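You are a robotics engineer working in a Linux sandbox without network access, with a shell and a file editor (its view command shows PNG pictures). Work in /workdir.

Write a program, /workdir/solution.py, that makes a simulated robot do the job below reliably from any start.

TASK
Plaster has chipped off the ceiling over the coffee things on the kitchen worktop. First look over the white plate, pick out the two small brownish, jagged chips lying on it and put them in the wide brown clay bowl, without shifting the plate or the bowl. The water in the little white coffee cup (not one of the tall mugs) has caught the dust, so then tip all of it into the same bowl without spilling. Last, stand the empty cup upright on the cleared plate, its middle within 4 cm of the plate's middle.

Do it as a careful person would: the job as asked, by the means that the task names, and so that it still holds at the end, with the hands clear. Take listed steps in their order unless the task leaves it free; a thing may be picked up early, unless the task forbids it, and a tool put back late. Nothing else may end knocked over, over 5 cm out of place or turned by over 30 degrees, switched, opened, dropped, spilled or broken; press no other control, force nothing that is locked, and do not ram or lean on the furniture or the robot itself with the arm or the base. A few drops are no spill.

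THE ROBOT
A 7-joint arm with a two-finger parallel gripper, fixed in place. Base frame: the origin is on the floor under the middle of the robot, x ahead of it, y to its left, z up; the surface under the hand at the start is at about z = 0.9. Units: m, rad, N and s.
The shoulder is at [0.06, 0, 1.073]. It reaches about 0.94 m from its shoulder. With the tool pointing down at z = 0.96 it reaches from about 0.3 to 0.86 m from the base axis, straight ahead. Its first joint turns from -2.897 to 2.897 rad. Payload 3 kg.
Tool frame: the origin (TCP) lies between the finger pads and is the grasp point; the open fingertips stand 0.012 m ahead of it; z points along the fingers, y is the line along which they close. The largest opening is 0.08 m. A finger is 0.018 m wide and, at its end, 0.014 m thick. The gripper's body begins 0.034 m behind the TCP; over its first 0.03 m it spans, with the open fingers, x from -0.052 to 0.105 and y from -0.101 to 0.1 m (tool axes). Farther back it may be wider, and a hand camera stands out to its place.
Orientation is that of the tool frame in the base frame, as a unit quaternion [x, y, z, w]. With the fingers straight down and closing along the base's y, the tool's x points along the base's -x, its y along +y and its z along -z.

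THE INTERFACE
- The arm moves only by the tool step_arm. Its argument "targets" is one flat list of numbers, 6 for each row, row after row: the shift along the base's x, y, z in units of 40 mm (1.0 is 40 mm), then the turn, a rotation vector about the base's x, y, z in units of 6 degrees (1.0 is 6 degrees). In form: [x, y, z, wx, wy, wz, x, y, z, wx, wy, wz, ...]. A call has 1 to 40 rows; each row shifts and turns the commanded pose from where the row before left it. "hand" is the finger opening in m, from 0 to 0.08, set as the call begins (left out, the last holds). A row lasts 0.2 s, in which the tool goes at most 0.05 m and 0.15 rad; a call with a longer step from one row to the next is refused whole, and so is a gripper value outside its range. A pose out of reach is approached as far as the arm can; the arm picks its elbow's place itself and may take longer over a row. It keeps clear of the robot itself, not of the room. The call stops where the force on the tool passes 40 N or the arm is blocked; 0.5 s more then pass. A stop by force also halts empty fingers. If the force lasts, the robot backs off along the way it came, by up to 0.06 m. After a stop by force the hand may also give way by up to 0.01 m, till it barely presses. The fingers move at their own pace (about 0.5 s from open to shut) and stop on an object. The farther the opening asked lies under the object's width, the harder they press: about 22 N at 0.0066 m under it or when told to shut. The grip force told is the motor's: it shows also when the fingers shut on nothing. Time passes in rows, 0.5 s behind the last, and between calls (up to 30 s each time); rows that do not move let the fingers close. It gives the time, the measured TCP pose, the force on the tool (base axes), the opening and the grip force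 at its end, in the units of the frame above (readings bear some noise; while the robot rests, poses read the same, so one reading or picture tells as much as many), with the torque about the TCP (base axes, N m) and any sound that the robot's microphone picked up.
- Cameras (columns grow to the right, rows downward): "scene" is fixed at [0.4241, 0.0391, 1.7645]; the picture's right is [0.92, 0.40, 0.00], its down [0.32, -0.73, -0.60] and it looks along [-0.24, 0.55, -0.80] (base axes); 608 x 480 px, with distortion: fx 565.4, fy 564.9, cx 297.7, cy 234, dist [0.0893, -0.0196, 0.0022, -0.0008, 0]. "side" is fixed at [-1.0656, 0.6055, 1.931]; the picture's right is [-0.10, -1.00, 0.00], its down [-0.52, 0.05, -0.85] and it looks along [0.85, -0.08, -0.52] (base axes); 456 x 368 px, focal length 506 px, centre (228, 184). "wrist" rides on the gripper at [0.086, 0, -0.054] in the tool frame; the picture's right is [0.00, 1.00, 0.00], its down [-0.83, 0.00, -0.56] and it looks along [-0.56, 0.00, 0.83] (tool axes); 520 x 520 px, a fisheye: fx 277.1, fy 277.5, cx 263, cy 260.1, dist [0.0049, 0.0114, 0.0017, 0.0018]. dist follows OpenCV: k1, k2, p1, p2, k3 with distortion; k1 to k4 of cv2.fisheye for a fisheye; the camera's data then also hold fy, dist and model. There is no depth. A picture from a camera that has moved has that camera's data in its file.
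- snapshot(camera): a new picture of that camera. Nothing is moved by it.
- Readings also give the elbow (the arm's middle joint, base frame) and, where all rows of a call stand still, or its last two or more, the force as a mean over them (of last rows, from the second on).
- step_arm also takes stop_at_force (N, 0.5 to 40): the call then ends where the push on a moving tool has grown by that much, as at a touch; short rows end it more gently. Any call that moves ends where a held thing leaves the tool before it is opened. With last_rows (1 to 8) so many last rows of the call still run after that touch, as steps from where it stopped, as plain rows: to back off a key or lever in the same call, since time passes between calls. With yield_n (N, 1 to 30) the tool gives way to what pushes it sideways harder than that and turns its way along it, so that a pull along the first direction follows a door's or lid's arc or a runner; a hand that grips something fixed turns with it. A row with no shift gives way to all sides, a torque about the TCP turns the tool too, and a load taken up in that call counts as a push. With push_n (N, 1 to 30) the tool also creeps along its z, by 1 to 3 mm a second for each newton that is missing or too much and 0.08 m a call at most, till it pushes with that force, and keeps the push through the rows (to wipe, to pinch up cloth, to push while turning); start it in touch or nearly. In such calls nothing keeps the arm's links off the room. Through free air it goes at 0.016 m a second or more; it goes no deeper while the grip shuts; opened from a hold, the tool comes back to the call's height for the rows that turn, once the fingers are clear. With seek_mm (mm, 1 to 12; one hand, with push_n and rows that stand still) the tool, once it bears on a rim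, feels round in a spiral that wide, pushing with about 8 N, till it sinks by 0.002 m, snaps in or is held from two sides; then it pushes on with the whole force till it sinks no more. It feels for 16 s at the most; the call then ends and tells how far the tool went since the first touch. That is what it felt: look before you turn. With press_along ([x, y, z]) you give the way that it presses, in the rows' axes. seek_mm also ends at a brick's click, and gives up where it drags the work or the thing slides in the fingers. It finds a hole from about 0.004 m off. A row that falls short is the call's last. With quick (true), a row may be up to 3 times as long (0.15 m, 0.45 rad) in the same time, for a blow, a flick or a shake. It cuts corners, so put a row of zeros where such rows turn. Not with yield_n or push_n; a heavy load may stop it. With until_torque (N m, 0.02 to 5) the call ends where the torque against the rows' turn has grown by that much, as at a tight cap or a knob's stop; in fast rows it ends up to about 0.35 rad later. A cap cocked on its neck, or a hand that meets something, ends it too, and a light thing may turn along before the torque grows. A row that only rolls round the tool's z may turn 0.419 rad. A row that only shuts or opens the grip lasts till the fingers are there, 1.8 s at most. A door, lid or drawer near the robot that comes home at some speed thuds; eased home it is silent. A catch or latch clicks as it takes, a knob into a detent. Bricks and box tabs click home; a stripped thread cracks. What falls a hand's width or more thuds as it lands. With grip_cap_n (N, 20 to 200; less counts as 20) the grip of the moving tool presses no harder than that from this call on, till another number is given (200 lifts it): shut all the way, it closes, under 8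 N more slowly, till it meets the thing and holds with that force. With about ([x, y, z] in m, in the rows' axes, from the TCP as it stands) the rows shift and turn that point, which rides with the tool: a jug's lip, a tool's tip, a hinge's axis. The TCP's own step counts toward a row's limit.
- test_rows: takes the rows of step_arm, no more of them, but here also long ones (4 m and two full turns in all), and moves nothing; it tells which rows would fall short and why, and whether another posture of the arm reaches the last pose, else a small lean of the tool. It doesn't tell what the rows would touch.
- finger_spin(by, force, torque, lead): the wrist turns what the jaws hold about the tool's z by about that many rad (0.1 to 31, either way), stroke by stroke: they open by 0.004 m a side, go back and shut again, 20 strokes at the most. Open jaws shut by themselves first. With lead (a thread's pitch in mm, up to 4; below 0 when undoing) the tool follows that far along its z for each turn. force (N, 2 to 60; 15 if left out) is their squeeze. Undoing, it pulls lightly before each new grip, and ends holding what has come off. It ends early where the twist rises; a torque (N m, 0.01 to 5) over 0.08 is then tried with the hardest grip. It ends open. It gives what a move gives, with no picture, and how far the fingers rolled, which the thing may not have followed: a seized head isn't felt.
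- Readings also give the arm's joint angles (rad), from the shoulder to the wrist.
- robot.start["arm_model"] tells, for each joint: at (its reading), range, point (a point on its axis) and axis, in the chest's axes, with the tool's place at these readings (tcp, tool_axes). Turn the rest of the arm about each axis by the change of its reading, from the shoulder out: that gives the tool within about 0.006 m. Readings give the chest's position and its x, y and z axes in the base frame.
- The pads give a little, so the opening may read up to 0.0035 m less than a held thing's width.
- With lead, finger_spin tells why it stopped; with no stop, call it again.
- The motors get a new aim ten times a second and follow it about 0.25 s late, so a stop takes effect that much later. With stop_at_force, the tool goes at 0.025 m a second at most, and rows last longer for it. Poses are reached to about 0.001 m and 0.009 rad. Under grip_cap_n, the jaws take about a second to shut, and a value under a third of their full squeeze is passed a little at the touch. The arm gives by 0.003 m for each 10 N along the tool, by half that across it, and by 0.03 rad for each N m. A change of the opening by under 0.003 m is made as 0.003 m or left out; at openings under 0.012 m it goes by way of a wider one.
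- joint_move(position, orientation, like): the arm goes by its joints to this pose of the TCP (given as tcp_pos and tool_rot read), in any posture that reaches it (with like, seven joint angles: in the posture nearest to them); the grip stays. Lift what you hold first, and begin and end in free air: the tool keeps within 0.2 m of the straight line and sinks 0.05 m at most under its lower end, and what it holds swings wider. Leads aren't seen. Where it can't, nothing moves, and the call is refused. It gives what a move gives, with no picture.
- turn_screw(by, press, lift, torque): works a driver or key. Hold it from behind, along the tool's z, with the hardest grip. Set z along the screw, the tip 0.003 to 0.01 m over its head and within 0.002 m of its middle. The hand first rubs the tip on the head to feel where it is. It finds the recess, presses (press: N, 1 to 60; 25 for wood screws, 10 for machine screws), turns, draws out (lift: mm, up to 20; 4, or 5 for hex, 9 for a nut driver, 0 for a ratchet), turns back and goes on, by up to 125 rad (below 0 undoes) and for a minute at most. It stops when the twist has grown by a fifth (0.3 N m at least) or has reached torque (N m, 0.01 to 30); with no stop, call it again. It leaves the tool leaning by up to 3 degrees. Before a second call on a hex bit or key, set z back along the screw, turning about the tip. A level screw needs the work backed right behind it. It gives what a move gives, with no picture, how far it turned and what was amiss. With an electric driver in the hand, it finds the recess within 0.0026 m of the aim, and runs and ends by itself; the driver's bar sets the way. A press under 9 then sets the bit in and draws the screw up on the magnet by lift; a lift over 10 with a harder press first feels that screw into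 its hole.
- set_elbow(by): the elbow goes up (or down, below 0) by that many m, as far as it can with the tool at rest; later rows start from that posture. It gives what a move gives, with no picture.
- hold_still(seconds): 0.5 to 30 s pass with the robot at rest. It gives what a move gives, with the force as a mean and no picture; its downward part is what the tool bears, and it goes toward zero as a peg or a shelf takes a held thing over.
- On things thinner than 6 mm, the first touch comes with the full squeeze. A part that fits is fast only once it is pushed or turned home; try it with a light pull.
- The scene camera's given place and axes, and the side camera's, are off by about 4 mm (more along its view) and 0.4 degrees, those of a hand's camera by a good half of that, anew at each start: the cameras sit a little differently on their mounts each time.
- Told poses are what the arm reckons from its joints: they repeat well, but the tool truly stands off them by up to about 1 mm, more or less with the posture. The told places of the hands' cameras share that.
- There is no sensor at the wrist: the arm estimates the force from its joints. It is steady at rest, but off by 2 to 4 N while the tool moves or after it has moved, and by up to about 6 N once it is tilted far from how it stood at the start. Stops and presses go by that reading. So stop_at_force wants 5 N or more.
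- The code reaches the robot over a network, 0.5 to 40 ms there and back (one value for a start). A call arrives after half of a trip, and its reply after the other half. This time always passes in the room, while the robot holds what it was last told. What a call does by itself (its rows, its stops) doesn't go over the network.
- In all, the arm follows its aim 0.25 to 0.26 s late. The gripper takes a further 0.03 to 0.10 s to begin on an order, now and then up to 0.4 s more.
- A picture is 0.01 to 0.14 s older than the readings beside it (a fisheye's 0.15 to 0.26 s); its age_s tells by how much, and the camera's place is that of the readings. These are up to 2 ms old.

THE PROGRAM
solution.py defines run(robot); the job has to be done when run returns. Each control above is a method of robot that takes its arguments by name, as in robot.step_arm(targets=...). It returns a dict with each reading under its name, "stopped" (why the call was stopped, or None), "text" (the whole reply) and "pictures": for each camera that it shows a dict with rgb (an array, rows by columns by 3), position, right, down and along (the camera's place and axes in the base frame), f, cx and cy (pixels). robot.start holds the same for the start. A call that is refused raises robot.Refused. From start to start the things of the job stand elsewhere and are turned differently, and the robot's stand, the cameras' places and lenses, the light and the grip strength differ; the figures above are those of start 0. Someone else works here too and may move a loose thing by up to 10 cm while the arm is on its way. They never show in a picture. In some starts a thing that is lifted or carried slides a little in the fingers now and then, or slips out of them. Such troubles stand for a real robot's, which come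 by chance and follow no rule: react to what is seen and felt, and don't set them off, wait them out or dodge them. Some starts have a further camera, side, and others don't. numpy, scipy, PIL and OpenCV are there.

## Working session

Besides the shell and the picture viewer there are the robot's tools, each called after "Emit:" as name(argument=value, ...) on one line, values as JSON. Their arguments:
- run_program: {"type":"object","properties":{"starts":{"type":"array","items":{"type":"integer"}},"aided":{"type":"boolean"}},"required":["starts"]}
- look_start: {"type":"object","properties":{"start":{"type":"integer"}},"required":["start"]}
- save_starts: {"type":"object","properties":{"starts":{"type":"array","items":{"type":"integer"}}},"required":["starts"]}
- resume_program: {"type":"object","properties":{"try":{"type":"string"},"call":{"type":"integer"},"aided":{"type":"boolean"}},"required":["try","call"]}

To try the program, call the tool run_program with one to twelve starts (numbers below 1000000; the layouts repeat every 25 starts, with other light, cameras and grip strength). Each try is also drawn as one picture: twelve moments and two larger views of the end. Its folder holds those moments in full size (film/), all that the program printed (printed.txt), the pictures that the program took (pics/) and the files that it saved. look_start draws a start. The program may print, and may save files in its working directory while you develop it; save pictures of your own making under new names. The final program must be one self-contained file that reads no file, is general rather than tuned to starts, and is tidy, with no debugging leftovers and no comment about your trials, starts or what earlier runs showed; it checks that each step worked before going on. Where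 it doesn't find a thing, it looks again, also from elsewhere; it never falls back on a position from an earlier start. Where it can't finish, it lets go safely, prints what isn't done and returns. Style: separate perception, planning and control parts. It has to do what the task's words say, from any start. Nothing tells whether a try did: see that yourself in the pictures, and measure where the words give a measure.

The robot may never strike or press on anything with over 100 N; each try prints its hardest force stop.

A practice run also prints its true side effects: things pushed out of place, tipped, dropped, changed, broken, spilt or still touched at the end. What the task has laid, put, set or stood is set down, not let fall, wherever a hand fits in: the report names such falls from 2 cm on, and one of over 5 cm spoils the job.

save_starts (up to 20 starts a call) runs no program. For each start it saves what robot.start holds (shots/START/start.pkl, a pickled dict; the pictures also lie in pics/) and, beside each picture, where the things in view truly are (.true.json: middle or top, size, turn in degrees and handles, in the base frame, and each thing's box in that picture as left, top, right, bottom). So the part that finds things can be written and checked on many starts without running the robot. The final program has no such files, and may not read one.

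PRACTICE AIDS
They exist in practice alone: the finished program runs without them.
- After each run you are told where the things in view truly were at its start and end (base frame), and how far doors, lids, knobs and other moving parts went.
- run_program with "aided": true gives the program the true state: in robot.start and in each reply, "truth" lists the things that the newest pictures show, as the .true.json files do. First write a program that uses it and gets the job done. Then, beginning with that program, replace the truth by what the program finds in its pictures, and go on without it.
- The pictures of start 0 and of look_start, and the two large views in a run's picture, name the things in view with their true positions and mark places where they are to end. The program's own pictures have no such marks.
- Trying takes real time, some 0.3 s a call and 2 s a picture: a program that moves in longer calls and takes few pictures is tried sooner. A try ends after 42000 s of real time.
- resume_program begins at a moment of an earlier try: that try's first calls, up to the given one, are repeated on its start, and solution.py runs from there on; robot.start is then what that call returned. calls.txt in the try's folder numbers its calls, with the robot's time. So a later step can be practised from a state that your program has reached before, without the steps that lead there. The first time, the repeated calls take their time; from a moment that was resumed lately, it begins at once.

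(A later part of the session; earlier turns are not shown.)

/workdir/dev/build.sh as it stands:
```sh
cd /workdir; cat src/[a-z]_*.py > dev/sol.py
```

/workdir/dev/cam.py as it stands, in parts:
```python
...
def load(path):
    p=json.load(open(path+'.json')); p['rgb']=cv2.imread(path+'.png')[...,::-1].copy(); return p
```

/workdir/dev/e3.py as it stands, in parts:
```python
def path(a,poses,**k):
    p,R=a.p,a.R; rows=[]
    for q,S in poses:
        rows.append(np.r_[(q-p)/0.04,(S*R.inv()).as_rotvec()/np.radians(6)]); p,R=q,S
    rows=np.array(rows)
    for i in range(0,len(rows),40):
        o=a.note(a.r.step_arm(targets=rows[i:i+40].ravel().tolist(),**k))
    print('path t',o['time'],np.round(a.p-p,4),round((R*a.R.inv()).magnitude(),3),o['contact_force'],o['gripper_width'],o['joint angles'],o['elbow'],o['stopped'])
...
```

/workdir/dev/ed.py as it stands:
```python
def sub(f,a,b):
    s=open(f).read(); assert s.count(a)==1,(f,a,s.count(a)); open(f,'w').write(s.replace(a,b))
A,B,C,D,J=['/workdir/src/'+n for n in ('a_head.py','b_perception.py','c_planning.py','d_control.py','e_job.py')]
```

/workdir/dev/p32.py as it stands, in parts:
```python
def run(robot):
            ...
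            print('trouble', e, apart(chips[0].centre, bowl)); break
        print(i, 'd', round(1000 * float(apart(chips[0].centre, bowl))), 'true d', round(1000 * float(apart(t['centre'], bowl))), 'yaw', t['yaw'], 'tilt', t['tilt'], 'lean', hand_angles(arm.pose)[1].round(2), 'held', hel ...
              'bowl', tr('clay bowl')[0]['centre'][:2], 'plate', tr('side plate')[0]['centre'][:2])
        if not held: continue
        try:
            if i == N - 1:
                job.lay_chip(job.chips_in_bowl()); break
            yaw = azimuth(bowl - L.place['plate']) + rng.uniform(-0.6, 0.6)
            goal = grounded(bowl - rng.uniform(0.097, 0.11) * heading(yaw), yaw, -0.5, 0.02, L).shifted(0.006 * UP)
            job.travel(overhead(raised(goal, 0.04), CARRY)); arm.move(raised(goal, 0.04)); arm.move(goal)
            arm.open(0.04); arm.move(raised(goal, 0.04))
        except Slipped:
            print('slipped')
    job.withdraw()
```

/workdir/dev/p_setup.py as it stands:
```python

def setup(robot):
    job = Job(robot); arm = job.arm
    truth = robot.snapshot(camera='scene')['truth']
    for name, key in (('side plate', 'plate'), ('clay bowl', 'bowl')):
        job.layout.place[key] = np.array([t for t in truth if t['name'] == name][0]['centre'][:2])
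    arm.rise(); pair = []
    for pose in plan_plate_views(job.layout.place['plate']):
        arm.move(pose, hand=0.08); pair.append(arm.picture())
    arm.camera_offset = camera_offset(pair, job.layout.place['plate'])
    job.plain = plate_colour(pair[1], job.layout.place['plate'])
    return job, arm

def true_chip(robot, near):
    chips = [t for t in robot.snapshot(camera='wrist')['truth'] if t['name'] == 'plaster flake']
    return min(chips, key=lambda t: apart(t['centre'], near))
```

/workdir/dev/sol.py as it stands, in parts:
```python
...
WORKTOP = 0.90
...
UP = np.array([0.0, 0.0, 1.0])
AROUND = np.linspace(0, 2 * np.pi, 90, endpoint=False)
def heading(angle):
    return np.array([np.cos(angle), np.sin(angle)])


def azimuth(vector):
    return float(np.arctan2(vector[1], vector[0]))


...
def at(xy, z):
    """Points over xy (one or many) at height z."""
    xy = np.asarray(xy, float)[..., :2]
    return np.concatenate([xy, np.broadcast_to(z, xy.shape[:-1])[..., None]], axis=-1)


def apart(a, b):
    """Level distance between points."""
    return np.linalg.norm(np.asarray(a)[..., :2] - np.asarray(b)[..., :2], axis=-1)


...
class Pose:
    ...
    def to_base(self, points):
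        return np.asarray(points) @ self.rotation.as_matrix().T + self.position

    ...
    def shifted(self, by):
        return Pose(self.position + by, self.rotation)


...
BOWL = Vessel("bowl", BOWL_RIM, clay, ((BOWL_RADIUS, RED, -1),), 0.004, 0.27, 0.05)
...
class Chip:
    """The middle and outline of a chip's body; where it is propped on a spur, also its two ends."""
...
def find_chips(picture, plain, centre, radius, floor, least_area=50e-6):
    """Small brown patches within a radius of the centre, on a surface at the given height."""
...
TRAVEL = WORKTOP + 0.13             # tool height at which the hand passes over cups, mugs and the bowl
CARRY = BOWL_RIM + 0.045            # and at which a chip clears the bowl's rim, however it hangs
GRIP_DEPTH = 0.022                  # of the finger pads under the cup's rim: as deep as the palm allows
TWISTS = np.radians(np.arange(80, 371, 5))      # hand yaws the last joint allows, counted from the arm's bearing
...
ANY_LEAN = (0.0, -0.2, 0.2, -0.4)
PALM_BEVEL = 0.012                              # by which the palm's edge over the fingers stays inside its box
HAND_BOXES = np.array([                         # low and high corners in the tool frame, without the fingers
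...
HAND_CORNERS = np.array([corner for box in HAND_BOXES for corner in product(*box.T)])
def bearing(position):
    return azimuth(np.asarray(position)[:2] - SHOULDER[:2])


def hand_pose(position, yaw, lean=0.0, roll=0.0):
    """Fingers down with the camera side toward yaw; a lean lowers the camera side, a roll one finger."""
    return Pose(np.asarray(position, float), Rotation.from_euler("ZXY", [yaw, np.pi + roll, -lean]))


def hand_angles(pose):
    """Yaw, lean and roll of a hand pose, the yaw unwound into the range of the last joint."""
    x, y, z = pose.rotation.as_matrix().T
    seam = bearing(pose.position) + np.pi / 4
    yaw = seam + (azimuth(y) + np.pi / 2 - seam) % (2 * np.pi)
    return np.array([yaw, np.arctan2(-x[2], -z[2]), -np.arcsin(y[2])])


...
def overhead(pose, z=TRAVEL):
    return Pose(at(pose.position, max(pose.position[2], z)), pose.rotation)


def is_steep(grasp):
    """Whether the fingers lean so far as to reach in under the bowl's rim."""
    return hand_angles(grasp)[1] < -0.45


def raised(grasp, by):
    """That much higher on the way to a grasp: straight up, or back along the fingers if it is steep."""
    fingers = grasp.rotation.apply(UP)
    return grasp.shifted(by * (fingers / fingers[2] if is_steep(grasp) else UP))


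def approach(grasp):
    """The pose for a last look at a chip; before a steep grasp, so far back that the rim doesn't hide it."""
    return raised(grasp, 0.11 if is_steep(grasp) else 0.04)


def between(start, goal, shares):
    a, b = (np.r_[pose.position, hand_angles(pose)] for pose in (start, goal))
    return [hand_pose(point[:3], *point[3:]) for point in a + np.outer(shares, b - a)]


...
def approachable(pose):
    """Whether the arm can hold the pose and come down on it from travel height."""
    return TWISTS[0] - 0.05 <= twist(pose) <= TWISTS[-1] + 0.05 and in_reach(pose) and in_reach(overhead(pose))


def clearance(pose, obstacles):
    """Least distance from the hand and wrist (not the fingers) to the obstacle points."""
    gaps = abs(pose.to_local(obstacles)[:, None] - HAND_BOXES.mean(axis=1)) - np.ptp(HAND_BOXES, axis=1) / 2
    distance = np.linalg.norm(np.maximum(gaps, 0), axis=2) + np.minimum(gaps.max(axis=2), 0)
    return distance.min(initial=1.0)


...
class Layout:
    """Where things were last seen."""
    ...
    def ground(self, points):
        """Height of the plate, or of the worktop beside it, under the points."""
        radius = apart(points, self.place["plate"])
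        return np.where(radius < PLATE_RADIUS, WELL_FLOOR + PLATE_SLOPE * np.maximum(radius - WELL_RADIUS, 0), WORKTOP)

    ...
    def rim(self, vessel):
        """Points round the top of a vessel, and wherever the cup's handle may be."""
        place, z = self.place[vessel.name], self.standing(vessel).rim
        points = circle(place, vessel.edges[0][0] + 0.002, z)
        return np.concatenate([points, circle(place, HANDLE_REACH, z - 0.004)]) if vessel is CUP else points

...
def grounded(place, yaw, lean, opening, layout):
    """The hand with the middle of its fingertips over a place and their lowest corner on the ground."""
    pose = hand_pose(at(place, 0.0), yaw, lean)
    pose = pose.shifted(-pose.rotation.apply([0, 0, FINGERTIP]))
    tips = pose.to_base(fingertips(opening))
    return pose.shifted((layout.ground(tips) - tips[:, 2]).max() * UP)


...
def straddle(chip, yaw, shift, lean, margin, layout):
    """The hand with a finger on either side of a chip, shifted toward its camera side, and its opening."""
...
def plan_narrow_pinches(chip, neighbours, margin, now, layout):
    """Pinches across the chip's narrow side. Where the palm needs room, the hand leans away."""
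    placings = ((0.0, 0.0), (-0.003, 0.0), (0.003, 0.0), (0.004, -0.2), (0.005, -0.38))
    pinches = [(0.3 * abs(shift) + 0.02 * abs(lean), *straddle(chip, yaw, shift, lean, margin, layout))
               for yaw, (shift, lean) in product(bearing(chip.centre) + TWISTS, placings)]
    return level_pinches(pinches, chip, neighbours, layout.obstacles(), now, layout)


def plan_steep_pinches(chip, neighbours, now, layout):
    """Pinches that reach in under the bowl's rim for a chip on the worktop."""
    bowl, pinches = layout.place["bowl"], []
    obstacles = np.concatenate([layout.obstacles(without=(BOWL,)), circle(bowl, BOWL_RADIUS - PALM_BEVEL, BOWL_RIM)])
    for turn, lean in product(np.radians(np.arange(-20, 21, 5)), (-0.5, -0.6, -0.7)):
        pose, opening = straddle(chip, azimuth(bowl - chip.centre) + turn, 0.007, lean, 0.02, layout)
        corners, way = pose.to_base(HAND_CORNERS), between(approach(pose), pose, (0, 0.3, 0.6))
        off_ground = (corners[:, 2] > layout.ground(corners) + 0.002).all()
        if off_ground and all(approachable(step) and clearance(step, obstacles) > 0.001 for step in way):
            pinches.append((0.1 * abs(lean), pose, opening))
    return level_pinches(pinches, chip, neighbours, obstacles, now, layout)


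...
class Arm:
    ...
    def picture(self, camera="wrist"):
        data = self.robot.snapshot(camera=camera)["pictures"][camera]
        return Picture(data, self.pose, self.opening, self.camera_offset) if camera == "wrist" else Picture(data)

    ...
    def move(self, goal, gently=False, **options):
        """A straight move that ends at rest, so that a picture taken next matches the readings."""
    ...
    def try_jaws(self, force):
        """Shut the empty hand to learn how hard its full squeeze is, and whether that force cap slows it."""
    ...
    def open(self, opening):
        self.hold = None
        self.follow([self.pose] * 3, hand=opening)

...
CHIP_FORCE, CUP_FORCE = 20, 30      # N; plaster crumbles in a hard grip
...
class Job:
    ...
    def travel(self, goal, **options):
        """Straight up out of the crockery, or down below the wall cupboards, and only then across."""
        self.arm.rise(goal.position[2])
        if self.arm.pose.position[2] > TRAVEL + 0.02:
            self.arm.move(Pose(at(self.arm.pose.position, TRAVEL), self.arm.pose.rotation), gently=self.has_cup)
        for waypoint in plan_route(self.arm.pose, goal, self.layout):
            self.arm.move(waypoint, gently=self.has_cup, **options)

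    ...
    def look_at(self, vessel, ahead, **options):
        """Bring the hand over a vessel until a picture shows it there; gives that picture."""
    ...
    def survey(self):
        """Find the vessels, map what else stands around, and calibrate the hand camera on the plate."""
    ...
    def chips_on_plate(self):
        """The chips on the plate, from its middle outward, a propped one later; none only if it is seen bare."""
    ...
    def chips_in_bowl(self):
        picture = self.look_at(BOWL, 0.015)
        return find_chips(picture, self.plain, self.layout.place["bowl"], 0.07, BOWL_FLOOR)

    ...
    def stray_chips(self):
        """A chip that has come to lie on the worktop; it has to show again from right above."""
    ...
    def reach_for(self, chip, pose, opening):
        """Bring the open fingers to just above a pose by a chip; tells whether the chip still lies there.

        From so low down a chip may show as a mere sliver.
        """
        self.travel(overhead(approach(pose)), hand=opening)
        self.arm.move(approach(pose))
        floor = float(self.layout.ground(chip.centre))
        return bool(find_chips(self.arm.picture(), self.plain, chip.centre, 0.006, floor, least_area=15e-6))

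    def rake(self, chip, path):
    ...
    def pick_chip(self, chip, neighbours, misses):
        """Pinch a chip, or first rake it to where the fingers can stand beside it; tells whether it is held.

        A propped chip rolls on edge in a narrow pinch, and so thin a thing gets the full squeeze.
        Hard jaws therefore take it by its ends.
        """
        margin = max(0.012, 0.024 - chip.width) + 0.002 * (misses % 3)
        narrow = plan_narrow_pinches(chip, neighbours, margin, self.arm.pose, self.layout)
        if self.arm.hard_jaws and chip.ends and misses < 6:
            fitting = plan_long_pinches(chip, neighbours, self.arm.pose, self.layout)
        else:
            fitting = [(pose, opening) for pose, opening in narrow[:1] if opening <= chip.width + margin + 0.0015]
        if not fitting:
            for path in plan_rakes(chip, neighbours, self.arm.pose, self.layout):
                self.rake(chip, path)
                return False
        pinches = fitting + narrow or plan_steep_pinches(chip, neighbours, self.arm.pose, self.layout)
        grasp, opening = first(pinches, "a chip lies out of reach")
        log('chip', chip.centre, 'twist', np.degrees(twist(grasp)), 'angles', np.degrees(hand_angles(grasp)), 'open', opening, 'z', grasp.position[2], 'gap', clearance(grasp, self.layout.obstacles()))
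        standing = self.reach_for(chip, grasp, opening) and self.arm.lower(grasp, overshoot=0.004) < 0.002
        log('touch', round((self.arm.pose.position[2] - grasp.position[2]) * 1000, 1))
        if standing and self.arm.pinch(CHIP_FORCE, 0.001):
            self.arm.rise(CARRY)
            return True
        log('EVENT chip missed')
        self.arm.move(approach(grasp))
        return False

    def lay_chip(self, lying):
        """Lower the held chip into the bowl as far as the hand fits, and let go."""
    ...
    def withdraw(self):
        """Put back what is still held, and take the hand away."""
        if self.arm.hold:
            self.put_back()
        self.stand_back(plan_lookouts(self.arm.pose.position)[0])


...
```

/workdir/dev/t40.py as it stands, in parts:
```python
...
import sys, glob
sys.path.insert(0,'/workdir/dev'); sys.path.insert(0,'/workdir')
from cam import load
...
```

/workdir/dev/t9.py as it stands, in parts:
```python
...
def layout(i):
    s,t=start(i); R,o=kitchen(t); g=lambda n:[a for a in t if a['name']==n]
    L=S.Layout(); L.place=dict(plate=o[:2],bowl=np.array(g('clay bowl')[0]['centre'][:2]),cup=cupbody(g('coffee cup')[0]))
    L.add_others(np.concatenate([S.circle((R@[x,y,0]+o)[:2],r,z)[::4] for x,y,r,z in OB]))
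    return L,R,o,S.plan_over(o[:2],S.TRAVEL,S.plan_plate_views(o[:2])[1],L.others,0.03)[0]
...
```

View /tmp/last.png

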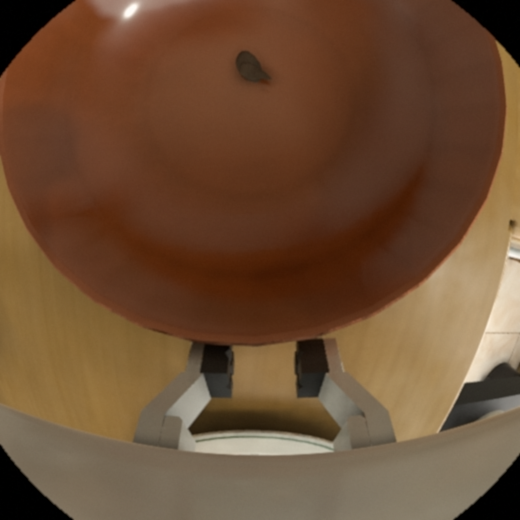

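```bash
cd /workdir && cat > /tmp/e4.py <<'E'
import sys; sys.path.insert(0,'/workdir/dev')
from ed import *
sub(C,'''def is_steep(grasp):
    """Whether the fingers lean so far as to reach in under the bowl's rim."""
    return hand_angles(grasp)[1] < -0.45


def raised(grasp, by):
    """That much higher on the way to a grasp: straight up, or back along the fingers if it is steep."""
    fingers = grasp.rotation.apply(UP)
    return grasp.shifted(by * (fingers / fingers[2] if is_steep(grasp) else UP))


def approach(grasp):
    """The pose for a last look at a chip; before a steep grasp, so far back that the rim doesn't hide it."""
    return raised(grasp, 0.11 if is_steep(grasp) else 0.04)
''','''def raised(grasp, by):
    """That much higher on the way to a grasp: straight up, or back along the fingers where they lean steeply."""
    fingers = grasp.rotation.apply(UP)
    return grasp.shifted(by * (fingers / fingers[2] if hand_angles(grasp)[1] < STEEP else UP))
''')
sub(C,'''PALM_BEVEL = 0.012 ''','''STEEP = -0.45                                   # lean past which the fingers reach in under the bowl's rim
PALM_BEVEL = 0.010 ''')
sub(C,'''    for turn, lean in product(np.radians(np.arange(-20, 21, 5)), (-0.5, -0.6, -0.7)):
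        pose, opening = straddle(chip, azimuth(bowl - chip.centre) + turn, 0.007, lean, 0.02, layout)
        corners, way = pose.to_base(HAND_CORNERS), between(approach(pose), pose, (0, 0.3, 0.6))
        off_ground = (corners[:, 2] > layout.ground(corners) + 0.002).all()
        if off_ground and all(approachable(step) and clearance(step, obstacles) > 0.001 for step in way):
            pinches.append((0.1 * abs(lean), pose, opening))
''','''    for turn, shift, lean in product(np.radians(np.arange(-20, 21, 5)), (0.007, 0.003), (-0.5, -0.6, -0.7)):
        pose, opening = straddle(chip, azimuth(bowl - chip.centre) + turn, shift, lean, 0.02, layout)
        corners, near = pose.to_base(HAND_CORNERS), raised(pose, LAST_LOOK)
        off_ground = (corners[:, 2] > layout.ground(corners) + 0.002).all()
        if off_ground and approachable(near) and clearance(near, obstacles) > 0.001:
            pinches.append((0.1 * abs(lean) - 10 * shift, pose, opening))
''')
sub(C,'''GRIP_DEPTH = 0.022 ''','''LAST_LOOK = 0.04                    # over a chip, where the hand pauses on its way down
GRIP_DEPTH = 0.022 ''')
sub(J,'''        """Bring the open fingers to just above a pose by a chip; tells whether the chip still lies there.

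        From so low down a chip may show as a mere sliver.
        """
        self.travel(overhead(approach(pose)), hand=opening)
        self.arm.move(approach(pose))
        floor = float(self.layout.ground(chip.centre))
        return bool(find_chips(self.arm.picture(), self.plain, chip.centre, 0.006, floor, least_area=15e-6))
''','''        """Bring the open fingers to just above a pose by a chip; tells whether the chip may still lie there.

        From so low down a chip may show as a mere sliver, and the bowl can hide one that lies on the worktop.
        """
        near = raised(pose, LAST_LOOK)
        self.travel(overhead(near), hand=opening)
        self.arm.move(near)
        floor = float(self.layout.ground(chip.centre))
        shows = find_chips(self.arm.picture(), self.plain, chip.centre, 0.006, floor, least_area=15e-6)
        return bool(shows) or floor == WORKTOP
''')
sub(J,'''        self.arm.move(approach(grasp))
''','''        self.arm.move(raised(grasp, LAST_LOOK))
''')
E
python /tmp/e4.py && sh dev/build.sh && cat > dev/t53.py <<'E'
import sys,pickle; sys.path.insert(0,'dev')
from sol import *
lay=pickle.load(open('/tmp/lay.pkl','rb'))
rng=np.random.default_rng(0); res=[]
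for k,v in lay.items():
    L=Layout(); L.place={'plate':v['side plate'],'bowl':v['clay bowl']}
    p,b=L.place['plate'],L.place['bowl']; now=hand_pose(at(p,TRAVEL),bearing(p)+np.pi)
    for i in range(14):
        while True:
            s=p+rng.uniform(-.04,.04,2); t=rng.uniform(0,1); c=s+(b-s)*t+rng.normal(0,.012,2)
            if apart(c,p)>0.1 and apart(c,b)>0.098: break
        a=rng.uniform(0,6.3); o=c+np.outer(.009*np.cos(AROUND),heading(a))+np.outer(.006*np.sin(AROUND),heading(a+np.pi/2))
        chip=Chip(c,o,())
        n=plan_narrow_pinches(chip,[],.012,now,L); s=n or plan_steep_pinches(chip,[],now,L)
        res.append((apart(c,b),apart(c,p),bool(n),bool(s),hand_angles(s[0][0])[1] if s else np.nan))
r=np.array(res,float); print(len(r),r[:,2:4].mean(0))
for lo in np.arange(.098,.13,.004):
    m=(r[:,0]>=lo)&(r[:,0]<lo+.004); print(round(lo*1000),m.sum(),np.nanmean(r[m,2:],0).round(2))
E
python dev/t53.py; sed -i 's/rng.uniform(0.097, 0.11)/rng.uniform(0.098, 0.122)/' dev/p32.py; (cat dev/sol.py dev/p_setup.py; echo "SEED, N = 1, 10"; cat dev/p32.py) > solution.py
```

```text
350 [0.67142857 1.        ]
98 22 [ 0.    1.   -0.55]
102 26 [ 0.   1.  -0.5]
106 22 [ 0.   1.  -0.5]
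110 19 [ 0.   1.  -0.5]
114 29 [ 0.1   1.   -0.49]
118 23 [ 1.    1.   -0.38]
122 21 [ 1.    1.   -0.38]
126 21 [ 1.    1.   -0.38]
```

Emit:
resume_program(try="091_start720", call=61, aided=true)

```text
start 720: the program ran to its end; ended at 552 s after 234 calls; force stops 0; side effects: none; picture: runs/096_start720/film.png
truly, at the start (base frame, m): plaster flake middle [0.179, 0.461, 0.91], turned 0.0 degrees; clay bowl middle [0.487, 0.517, 0.931], turned 68.0 degrees; plaster flake middle [0.24, 0.5, 0.91], turned 1.0 degrees; coffee cup middle [0.049, 0.454, 0.926], turned -164.0 degrees; side plate middle [0.21, 0.48, 0.908], turned 0.0 degrees
truly, at the end (base frame, m): plaster flake middle [0.464, 0.514, 0.909], turned 31.0 degrees; clay bowl middle [0.489, 0.518, 0.931], turned 68.0 degrees; plaster flake middle [0.499, 0.516, 0.909], turned 40.0 degrees; coffee cup middle [0.049, 0.454, 0.926], turned -164.0 degrees; side plate middle [0.211, 0.479, 0.908], turned 0.0 degrees
truly, parts that move: oven timer dial turns from 0 (shut) to 270 (open) degrees: -0 at the start, -0 to -0 on the way, -0 at the end
0 d 103 true d 102 yaw -68.0 tilt 14 lean -0.51 held True w 0.015 bowl [0.487, 0.517] plate [0.211, 0.479]
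1 d 131 true d 131 yaw -20.0 tilt 14 lean -0.38 held True w 0.0147 bowl [0.487, 0.517] plate [0.211, 0.479]
2 d 125 true d 126 yaw -48.0 tilt 14 lean -0.38 held True w 0.0147 bowl [0.487, 0.517] plate [0.211, 0.479]
3 d 114 true d 115 yaw -31.0 tilt 14 lean -0.5 held True w 0.015 bowl [0.487, 0.517] plate [0.211, 0.479]
4 d 117 true d 117 yaw 9.0 tilt 14 lean -0.5 held False w 0.0002 bowl [0.487, 0.517] plate [0.211, 0.479]
5 d 96 true d 97 yaw 12.0 tilt 173 lean -0.7 held True w 0.0182 bowl [0.489, 0.518] plate [0.211, 0.479]
6 d 105 true d 107 yaw -4.0 tilt 173 lean -0.5 held True w 0.0145 bowl [0.489, 0.518] plate [0.211, 0.479]
7 d 118 true d 118 yaw 53.0 tilt 173 lean -0.38 held True w 0.0147 bowl [0.489, 0.518] plate [0.211, 0.479]
8 d 120 true d 120 yaw 26.0 tilt 173 lean -0.38 held True w 0.015 bowl [0.489, 0.518] plate [0.211, 0.479]
9 d 112 true d 113 yaw 25.0 tilt 173 lean -0.5 held True w 0.0145 bowl [0.489, 0.518] plate [0.211, 0.479]
```

```bash
cd /workdir && cat > /tmp/e5.py <<'E'
import sys; sys.path.insert(0,'/workdir/dev')
from ed import *
sub(C,'''np.radians(np.arange(-20, 21, 5)), (0.007, 0.003), (-0.5, -0.6, -0.7)):''','''(0.0, -0.1, 0.1, -0.2, 0.2), (0.009, 0.006, 0.003), (-0.5, -0.6, -0.7)):''')
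sub(C,'''0.1 * abs(lean) - 10 * shift''','''0.1 * abs(lean) - 3 * shift''')
E
python /tmp/e5.py && sh dev/build.sh && python dev/t53.py && cat > dev/p33.py <<'E'

def run(robot):
    job = Job(robot); arm = job.arm; L = job.layout
    job.survey(); arm.try_jaws(CHIP_FORCE)
    print('hard', arm.hard_jaws, 'quick', arm.quick_jaws)
    def tr(name):
        return [x for x in robot.snapshot(camera='scene')['truth'] if x['name'] == name]
    rng = np.random.default_rng(2)
    for which in range(2):
        held = False
        for m in range(6):
            job.look_at(BOWL, 0.015); chips = job.chips_on_plate()
            try:
                if chips and job.pick_chip(chips[0], chips[1:], m): held = True; break
            except Slipped: print('slipped')
        for i in range(4):
            try:
                bowl = L.place['bowl']
                if held:
                    yaw = azimuth(bowl - L.place['plate']) + rng.uniform(-0.4, 0.4)
                    goal = grounded(bowl - rng.uniform(0.098, 0.108) * heading(yaw), yaw, -0.47, 0.02, L).shifted(0.008 * UP)
                    job.travel(overhead(raised(goal, 0.04), CARRY)); arm.move(raised(goal, 0.04)); arm.move(goal)
                    arm.open(job.release + 0.005); arm.move(raised(goal, 0.04))
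                job.look_at(BOWL, 0.015); bowl = L.place['bowl']
                chips = job.stray_chips()
                if not chips: print('none seen', [x['centre'] for x in tr('plaster flake')]); break
                t = true_chip(robot, chips[0].centre)
                held = job.pick_chip(chips[0], [], 0)
            except Slipped:
                print('slipped'); held = False; continue
            except Trouble as e:
                print('trouble', e, apart(chips[0].centre, bowl), apart(chips[0].centre, L.place['plate'])); break
            print(i, 'size', t['size'][1], 'd', round(1000 * float(apart(chips[0].centre, bowl))), 'dp', round(1000 * float(apart(t['centre'], L.place['plate']))), 'yaw', t['yaw'], 'tilt', t['tilt'], 'lean', hand_angles(arm.pose)[1].round(2), 'held', held, 'w', arm.opening,
                  'bowl', tr('clay bowl')[0]['centre'][:2], 'plate', tr('side plate')[0]['centre'][:2])
        if arm.hold:
            try: job.lay_chip(job.chips_in_bowl())
            except Slipped: print('slipped')
    job.withdraw()
E
cat dev/sol.py dev/p_setup.py dev/p33.py > solution.py
```

```text
350 [0.67142857 1.        ]
98 22 [ 0.    1.   -0.56]
102 26 [ 0.    1.   -0.53]
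106 22 [ 0.   1.  -0.5]
110 19 [ 0.   1.  -0.5]
114 29 [ 0.1   1.   -0.49]
118 23 [ 1.    1.   -0.38]
122 21 [ 1.    1.   -0.38]
126 21 [ 1.    1.   -0.38]
```

Emit:
run_program(starts=[711,717,724], aided=true)

```text
start 711: the program ran to its end; ended at 452 s after 236 calls; force stops 0; side effects: none; picture: runs/097_start711/film.png
truly, at the start (base frame, m): plaster flake middle [0.229, 0.561, 0.91], turned 0.0 degrees; clay bowl middle [0.488, 0.574, 0.931], turned -92.0 degrees; plaster flake middle [0.29, 0.6, 0.91], turned 1.0 degrees; coffee cup middle [0.07, 0.478, 0.926], turned -107.0 degrees; side plate middle [0.26, 0.58, 0.908], turned 0.0 degrees
truly, at the end (base frame, m): plaster flake middle [0.481, 0.572, 0.908], turned 124.0 degrees; clay bowl middle [0.49, 0.574, 0.931], turned -93.0 degrees; plaster flake middle [0.504, 0.567, 0.909], turned 140.0 degrees; coffee cup middle [0.07, 0.478, 0.926], turned -107.0 degrees; side plate middle [0.261, 0.581, 0.908], turned 0.0 degrees
truly, parts that move: programme dial turns from 0 (shut) to 300 (open) degrees: 0 at the start, 0 to 0 on the way, 0 at the end; spin speed dial turns from 0 (shut) to 120 (open) degrees: 60 at the start, 60 to 60 on the way, 60 at the end; oven timer dial turns from 0 (shut) to 270 (open) degrees: -0 at the start, -0 to -0 on the way, -0 at the end; narrow base cupboard door turns from 0 (shut) to 80 (open) degrees: 0 at the start, 0 to 0 on the way, 0 at the end; oven mode dial turns from 0 (shut) to 180 (open) degrees: -0 at the start, -0 to -0 on the way, -0 at the end; oven temperature dial turns from 0 (shut) to 240 (open) degrees: 0 at the start, 0 to 0 on the way, 0 at the end
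hard False quick False
0 size 0.018 d 104 dp 126 yaw 134.0 tilt 14 lean -0.5 held True w 0.0146 bowl [0.49, 0.575] plate [0.26, 0.58]
1 size 0.018 d 109 dp 130 yaw 158.0 tilt 14 lean -0.5 held True w 0.0146 bowl [0.49, 0.575] plate [0.26, 0.58]
2 size 0.018 d 116 dp 119 yaw 157.0 tilt 14 lean -0.5 held True w 0.0144 bowl [0.49, 0.575] plate [0.26, 0.58]
3 size 0.018 d 109 dp 129 yaw 132.0 tilt 14 lean -0.5 held True w 0.0144 bowl [0.49, 0.574] plate [0.26, 0.58]
0 size 0.016 d 111 dp 130 yaw -171.0 tilt 176 lean -0.5 held True w 0.0127 bowl [0.49, 0.574] plate [0.261, 0.581]
1 size 0.016 d 109 dp 128 yaw -179.0 tilt 176 lean -0.5 held True w 0.0129 bowl [0.49, 0.574] plate [0.261, 0.581]
2 size 0.016 d 112 dp 124 yaw 174.0 tilt 176 lean -0.5 held True w 0.0129 bowl [0.49, 0.574] plate [0.261, 0.581]
3 size 0.016 d 114 dp 122 yaw 174.0 tilt 176 lean -0.5 held True w 0.0129 bowl [0.49, 0.574] plate [0.261, 0.581]

start 717: the program ran to its end; ended at 172 s after 92 calls; force stops 0; side effects: none; picture: runs/097_start717/film.png
truly, at the start (base frame, m): plaster flake middle [0.129, 0.511, 0.91], turned 0.0 degrees; clay bowl middle [0.404, 0.561, 0.931], turned -69.0 degrees; plaster flake middle [0.19, 0.55, 0.91], turned 1.0 degrees; coffee cup middle [-0.017, 0.599, 0.926], turned 151.0 degrees; side plate middle [0.16, 0.53, 0.908], turned 0.0 degrees
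truly, at the end (base frame, m): plaster flake middle [0.319, 0.556, 0.904], turned 144.0 degrees; clay bowl middle [0.405, 0.561, 0.931], turned -68.0 degrees; plaster flake middle [0.315, 0.541, 0.903], turned -167.0 degrees; coffee cup middle [-0.017, 0.599, 0.926], turned 151.0 degrees; side plate middle [0.16, 0.53, 0.908], turned 0.0 degrees
truly, parts that move: oven timer dial turns from 0 (shut) to 270 (open) degrees: -0 at the start, -0 to -0 on the way, -0 at the end
hard False quick False
trouble a chip lies out of reach 0.0953977339560492 0.15449337979088842
0 size 0.016 d 100 dp 153 yaw -167.0 tilt 176 lean -0.5 held False w 0.0 bowl [0.405, 0.561] plate [0.16, 0.53]
trouble a chip lies out of reach 0.09786146176187818 0.15097357287445914

start 724: the program ran to its end; ended at 413 s after 209 calls; force stops 0; side effects: flake broken; picture: runs/097_start724/film.png
truly, at the start (base frame, m): plaster flake middle [0.559, 0.234, 0.91], turned -45.0 degrees; clay bowl middle [0.829, 0.078, 0.931], turned 107.0 degrees; plaster flake middle [0.629, 0.219, 0.91], turned -44.0 degrees; coffee cup middle [0.413, 0.263, 0.926], turned 151.0 degrees; side plate middle [0.594, 0.226, 0.908], turned -45.0 degrees
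truly, at the end (base frame, m): clay bowl middle [0.835, 0.07, 0.931], turned 110.0 degrees; coffee cup middle [0.413, 0.263, 0.926], turned 151.0 degrees; side plate middle [0.594, 0.227, 0.908], turned -45.0 degrees
truly, parts that move: oven timer dial turns from 0 (shut) to 270 (open) degrees: -0 at the start, -0 to -0 on the way, -0 at the end
hard True quick False
0 size 0.018 d 108 dp 175 yaw -76.0 tilt 14 lean -0.5 held True w 0.0145 bowl [0.829, 0.078] plate [0.594, 0.226]
1 size 0.018 d 110 dp 174 yaw -46.0 tilt 14 lean -0.51 held True w 0.0145 bowl [0.829, 0.078] plate [0.594, 0.226]
2 size 0.018 d 113 dp 166 yaw -57.0 tilt 14 lean -0.5 held True w 0.0147 bowl [0.829, 0.078] plate [0.594, 0.226]
3 size 0.018 d 107 dp 178 yaw -66.0 tilt 14 lean -0.5 held True w 0.0147 bowl [0.829, 0.078] plate [0.594, 0.226]
slipped
1 size 0.016 d 93 dp 195 yaw 130.0 tilt 176 lean -0.7 held True w 0.003 bowl [0.835, 0.07] plate [0.594, 0.227]
none seen [[0.814, 0.08, 0.908]]
```

```bash
cd /workdir && grep -n "^chip \|EVENT\|measure bowl\|touch" runs/097_start724/log.txt | tail -32 | cut -c1-170; n=$(grep -n "^chip " runs/097_start724/log.txt | tail -2 | head -1 | cut -d: -f1); sed -n "$n,\$p" runs/097_start724/log.txt | sed 's/ q \[.*\] el \[[^]]*\]//' | cut -c1-190 | head -42
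```

```text
28:chip [0.5594 0.2299] twist 305.293223985574 angles [329.7164  -0.      -0.    ] open 0.02407350854316927 z 0.9202623946115985 gap 0.03248053690070084
32:touch 0.0
42:measure bowl 0.4 [0.8298 0.0762] 0.0975 0.82
46:EVENT stray [0.751  0.1492] [array([0.751 , 0.1495])]
47:chip [0.751  0.1495] twist 299.3906782089538 angles [311.3552 -28.6479  -0.    ] open 0.03304469406861957 z 0.9148458205901223 gap -0.004663477802646344
51:touch -0.2
61:measure bowl 0.39 [0.8312 0.0765] 0.0974 0.81
65:EVENT stray [0.7264 0.1107] [array([0.7269, 0.1102])]
66:chip [0.7269 0.1102] twist 321.4875814952471 angles [330.6654 -28.6479  -0.    ] open 0.03238924417075377 z 0.9148458205901223 gap -0.004495428048358979
71:touch 0.1
81:measure bowl 0.39 [0.83   0.0764] 0.0979 0.77
85:EVENT stray [0.729  0.1281] [array([0.729 , 0.1281])]
86:chip [0.729  0.1281] twist 310.8452185908654 angles [321.4498 -28.6479  -0.    ] open 0.03228816748950346 z 0.9148458205901223 gap -0.0027089707842441885
91:touch -0.0
101:measure bowl 0.4 [0.8298 0.0759] 0.0973 0.81
105:EVENT stray [0.7569 0.1534] [array([0.7569, 0.1536])]
106:chip [0.7569 0.1536] twist 289.5399851229197 angles [301.714  -28.6479  -0.    ] open 0.031515653463714856 z 0.9148458205901223 gap -0.005886462266988315
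110:touch 0.1
115:measure bowl 0.4 [0.8293 0.0757] 0.0977 0.77
118:measure bowl 0.31 [0.8294 0.0755] 0.0974 0.71
123:measure bowl 0.41 [0.8296 0.0757] 0.0979 0.77
126:EVENT rake [0.6325 0.2144] [343.2887 -14.3239  -0.    ] 13
135:measure bowl 0.4 [0.8299 0.0766] 0.0977 0.79
138:chip [0.6122 0.2272] twist 314.6611008133756 angles [337.249  -0.     -0.   ] open 0.03916928357676594 z 0.92 gap 0.03699999999999999
142:touch 0.1
150:measure bowl 0.4 [0.8301 0.0752] 0.0973 0.83
154:EVENT stray [0.7584 0.1331] [array([0.7582, 0.1338])]
155:chip [0.7582 0.1338] twist 310.11359535522024 angles [320.8536 -40.107   -0.    ] open 0.030475375692111204 z 0.9149760654325532 gap -0.006694094062669624
160:touch -0.3
170:measure bowl 0.41 [0.8368 0.0683] 0.0978 0.79
178:EVENT stray [0.4565 0.2134] []
181:EVENT stray [0.4736 0.3777] []
chip [0.6122 0.2272] twist 314.6611008133756 angles [337.249  -0.     -0.   ] open 0.03916928357676594 z 0.92 gap 0.03699999999999999
  rows 4 [0.6163, 0.231, 1.0305] err [ 0.3 -0.3  0.5] F [0.1, 2.1, 1.7] w 0.039 0.0 
  rows 5 [0.6157, 0.2312, 0.9599] err [-0.3 -0.1 -0.1] F [0.7, 2.0, 1.4] w 0.039 0.0 
  rows 20 [0.6158, 0.232, 0.9201] err [-0.2  0.7  4.1] F [0.2, 0.2, 2.7] w 0.039 0.0 stopped in row 19: the force on the tool changed by as much as was asked; the commanded pose now lies on 
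touch 0.1
  rows 5 [0.6164, 0.2312, 0.9404] err [ 0.6 -0.8  0.3] F [2.4, 0.9, 0.9] w 0.03 18.6 
  rows 7 [0.616, 0.2313, 1.0056] err [-0.4  0.1 -0.4] F [1.3, -0.2, 1.6] w 0.03 18.1 
  rows 9 [0.7341, 0.1646, 1.0065] err [-0.1 -0.4  0.5] F [0.1, 0.9, 2.6] w 0.03 18.1 
  rows 4 [0.7343, 0.1649, 0.9619] err [ 0.1 -0.1 -0.9] F [2.7, 1.2, 1.0] w 0.011 0.0 stopped in row 4: the held thing left the tool; the commanded pose is now the measured one
  rows 4 [0.7486, 0.1511, 0.9225] err [-0.5 -0.1 -0.3] F [0.4, 1.1, 1.2] w 0.0 5.3 
  rows 10 [0.7486, 0.151, 1.0299] err [ 0.  -0.1 -0.1] F [1.4, 2.7, 0.8] w 0.0 5.7 
  rows 8 [0.8194, 0.0874, 1.0295] err [ 0.2  0.4 -0.5] F [2.1, 0.5, 2.7] w 0.0 6.2 
measure bowl 0.4 [0.8301 0.0752] 0.0973 0.83
  rows 24 [0.7641, 0.1198, 1.0302] err [ 0.3 -0.4  0.4] F [1.1, 1.8, 2.5] w 0.0795 0.1 
  rows 22 [0.7123, 0.151, 1.0297] err [ 0.1  0.3 -0.3] F [1.3, 1.1, 2.6] w 0.0795 0.0 
  rows 5 [0.781, 0.1, 1.03] err [-0.7 -0.6  0. ] F [1.6, 0.4, 2.1] w 0.0795 0.0 
EVENT stray [0.7584 0.1331] [array([0.7582, 0.1338])]
chip [0.7582 0.1338] twist 310.11359535522024 angles [320.8536 -40.107   -0.    ] open 0.030475375692111204 z 0.9149760654325532 gap -0.006694094062669624
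  rows 23 [0.7565, 0.1282, 1.0308] err [0.5 0.3 0.8] F [0.2, 1.3, 0.9] w 0.0307 0.1 
  rows 22 [0.7326, 0.1533, 1.03] err [-0.1 -0.5  0. ] F [1.6, 1.3, 1.3] w 0.0307 0.1 
  rows 5 [0.7325, 0.1544, 0.9544] err [-0.2  0.6 -0.6] F [2.2, 1.0, 1.6] w 0.0307 0.1 
  rows 20 [0.7592, 0.1319, 0.9147] err [-2.2  1.5  3.7] F [-0.2, 0.8, 3.5] w 0.0305 0.1 stopped in row 19: the force on the tool changed by as much as was asked; the commanded pose now lies 
touch -0.3
  rows 5 [0.7467, 0.1431, 0.9361] err [0.5 0.5 1.4] F [0.7, 1.5, 0.3] w 0.003 21.5 
  rows 7 [0.7472, 0.143, 1.0045] err [ 0.5 -0.1 -1.5] F [-0.9, 2.5, 1.1] w 0.003 21.7 
  rows 6 [0.7207, 0.1375, 1.0067] err [-0.7  0.1  0.7] F [1.0, 0.7, 1.3] w 0.003 21.6 
  rows 4 [0.7211, 0.1367, 0.9619] err [-0.3 -0.7 -0.9] F [1.0, 1.0, 0.5] w 0.003 21.4 
  rows 4 [0.7395, 0.1276, 0.9226] err [ 0.5  0.3 -0.2] F [0.6, 1.0, 1.4] w 0.003 21.5 
  rows 3 [0.7394, 0.1276, 0.9226] err [-0.1  0.   0. ] F [0.6, 1.0, 1.7] w 0.035 0.1 
  rows 4 [0.7215, 0.1374, 0.9636] err [0.1 0.  0.8] F [-0.2, 2.0, 2.1] w 0.035 0.0 
  rows 7 [0.7215, 0.1374, 1.0301] err [0.  0.  0.1] F [-0.5, 1.7, 1.7] w 0.035 0.1 
  rows 8 [0.8175, 0.0819, 1.0302] err [ 0.5 -0.7  0.2] F [1.8, 1.0, 2.3] w 0.035 0.0 
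measure bowl 0.41 [0.8368 0.0683] 0.0978 0.79
  rows 26 [0.7626, 0.117, 1.0295] err [-0.5  0.2 -0.6] F [1.6, 1.4, 2.3] w 0.08 0.0 
  rows 23 [0.7152, 0.1471, 1.0297] err [-0.4 -0.1 -0.3] F [1.8, 0.1, 1.3] w 0.08 0.0 
  rows 21 [0.7151, 0.1479, 1.0295] err [-0.5  0.7 -0.5] F [2.0, 0.3, 0.4] w 0.08 0.0 
  rows 21 [0.716, 0.1468, 1.0298] err [ 0.4 -0.4 -0.2] F [1.2, 0.7, 1.5] w 0.08 0.0 
  rows 37 [0.5935, 0.2267, 1.0294] err [-0.8  0.6 -0.6] F [-0.7, 0.3, 4.1] w 0.08 0.1 
  rows 21 [0.5944, 0.2262, 1.0295] err [ 0.1  0.1 -0.5] F [0.8, 1.6, 3.1] w 0.08 0.1 
  rows 6 [0.4898, 0.2355, 1.0304] err [-0.2  0.1  0.4] F [1.7, 0.8, 1.8] w 0.08 0.1 
EVENT stray [0.4565 0.2134] []
  rows 21 [0.5948, 0.2263, 1.0305] err [0.5 0.2 0.5] F [-0.4, 1.1, 1.9] w 0.08 0.1 
```

```bash
cd /workdir && python dev/final.py && diff old/solution_final2.py solution.py; python -m pyflakes solution.py 2>&1 | head; awk 'length>120' solution.py; python -c "import ast;ast.parse(open('solution.py').read())"; grep -n "log(\|open(\"" solution.py | grep -v np.log; wc -l solution.py
```

```text
unused ['_', '__init__', 'run']
undefined []
1255 lines; long: []
376a377
> LAST_LOOK = 0.04                    # over a chip, where the hand pauses on its way down
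381a383,384
> STEEP = -0.45                                   # lean past which the fingers reach in under the bowl's rim
> PALM_BEVEL = 0.010                              # by which the palm's edge over the fingers stays inside its box
388a392
> HAND_CORNERS = np.array([corner for box in HAND_BOXES for corner in product(*box.T)])
415a420,425
> def raised(grasp, by):
>     """That much higher on the way to a grasp: straight up, or back along the fingers where they lean steeply."""
>     fingers = grasp.rotation.apply(UP)
>     return grasp.shifted(by * (fingers / fingers[2] if hand_angles(grasp)[1] < STEEP else UP))
> 
> 
450c460
<     lowest = pose.to_base([corner for box in HAND_BOXES for corner in product(*box.T)])[:, 2].min()
---
>     lowest = pose.to_base(HAND_CORNERS)[:, 2].min()
594c604,613
< def level_pinches(pinches, chip, neighbours, now, layout):
---
> def straddle(chip, yaw, shift, lean, margin, layout):
>     """The hand with a finger on either side of a chip, shifted toward its camera side, and its opening."""
>     across = heading(yaw - np.pi / 2)
>     spread = (chip.outline - chip.centre) @ across
>     centre = chip.centre + across * (spread.max() + spread.min()) / 2 + shift * heading(yaw)
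>     opening = np.ptp(spread) + margin
>     return grounded(centre, yaw, lean, opening, layout), opening
> 
> 
> def level_pinches(pinches, chip, neighbours, obstacles, now, layout):
596c615
<     obstacles, options = layout.obstacles(), []
---
>     options = []
607,614c626,642
<     placings, pinches = ((0.0, 0.0), (-0.003, 0.0), (0.003, 0.0), (0.004, -0.2), (0.005, -0.38)), []
<     for yaw, (shift, lean) in product(bearing(chip.centre) + TWISTS, placings):
<         across = heading(yaw - np.pi / 2)
<         spread = (chip.outline - chip.centre) @ across
<         centre = chip.centre + across * (spread.max() + spread.min()) / 2 + shift * heading(yaw)
<         opening = np.ptp(spread) + margin
<         pinches.append((0.3 * abs(shift) + 0.02 * abs(lean), grounded(centre, yaw, lean, opening, layout), opening))
<     return level_pinches(pinches, chip, neighbours, now, layout)
---
>     placings = ((0.0, 0.0), (-0.003, 0.0), (0.003, 0.0), (0.004, -0.2), (0.005, -0.38))
>     pinches = [(0.3 * abs(shift) + 0.02 * abs(lean), *straddle(chip, yaw, shift, lean, margin, layout))
>                for yaw, (shift, lean) in product(bearing(chip.centre) + TWISTS, placings)]
>     return level_pinches(pinches, chip, neighbours, layout.obstacles(), now, layout)
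> 
> 
> def plan_steep_pinches(chip, neighbours, now, layout):
>     """Pinches that reach in under the bowl's rim for a chip on the worktop."""
>     bowl, pinches = layout.place["bowl"], []
>     obstacles = np.concatenate([layout.obstacles(without=(BOWL,)), circle(bowl, BOWL_RADIUS - PALM_BEVEL, BOWL_RIM)])
>     for turn, shift, lean in product((0.0, -0.1, 0.1, -0.2, 0.2), (0.009, 0.006, 0.003), (-0.5, -0.6, -0.7)):
>         pose, opening = straddle(chip, azimuth(bowl - chip.centre) + turn, shift, lean, 0.02, layout)
>         corners, near = pose.to_base(HAND_CORNERS), raised(pose, LAST_LOOK)
>         off_ground = (corners[:, 2] > layout.ground(corners) + 0.002).all()
>         if off_ground and approachable(near) and clearance(near, obstacles) > 0.001:
>             pinches.append((0.1 * abs(lean) - 3 * shift, pose, opening))
>     return level_pinches(pinches, chip, neighbours, obstacles, now, layout)
624c652
<     return level_pinches(pinches, chip, neighbours, now, layout)
---
>     return level_pinches(pinches, chip, neighbours, layout.obstacles(), now, layout)
810c838
<             free = self.follow([goal.shifted(UP * z) for z in (*heights, -overshoot)], stop_at_force=5)
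---
>             free = self.follow([raised(goal, z) for z in (*heights, -overshoot)], stop_at_force=5)
815c843
<             self.follow([self.pose.shifted(0.004 * UP)] * 2)
---
>             self.follow([raised(self.pose, 0.004)] * 2)
821c849
<         poses = [grasp.shifted(z * UP) for z in lift]
---
>         poses = [raised(grasp, z) for z in lift]
1037c1065
<         """Bring the open fingers to just above a pose by a chip; tells whether the chip still lies there.
---
>         """Bring the open fingers to just above a pose by a chip; tells whether the chip may still lie there.
1039c1067
<         From so low down a chip may show as a mere sliver.
---
>         From so low down a chip may show as a mere sliver, and the bowl can hide one that lies on the worktop.
1041,1042c1069,1071
<         self.travel(overhead(pose), hand=opening)
<         self.arm.move(pose.shifted(0.04 * UP))
---
>         near = raised(pose, LAST_LOOK)
>         self.travel(overhead(near), hand=opening)
>         self.arm.move(near)
1044c1073,1074
<         return bool(find_chips(self.arm.picture(), self.plain, chip.centre, 0.006, floor, least_area=15e-6))
---
>         shows = find_chips(self.arm.picture(), self.plain, chip.centre, 0.006, floor, least_area=15e-6)
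>         return bool(shows) or floor == WORKTOP
1070c1100,1101
<         grasp, opening = first(fitting + narrow, "a chip lies out of reach")
---
>         pinches = fitting + narrow or plan_steep_pinches(chip, neighbours, self.arm.pose, self.layout)
>         grasp, opening = first(pinches, "a chip lies out of reach")
1074a1106
>         self.arm.move(raised(grasp, LAST_LOOK))
python3.13: No module named pyflakes
1255 solution.py
```

```bash
cd /workdir && cp solution.py old/solution_final3.py && rm -rf old/src_final3 && cp -r src old/src_final3
```

```text
(no output)
```

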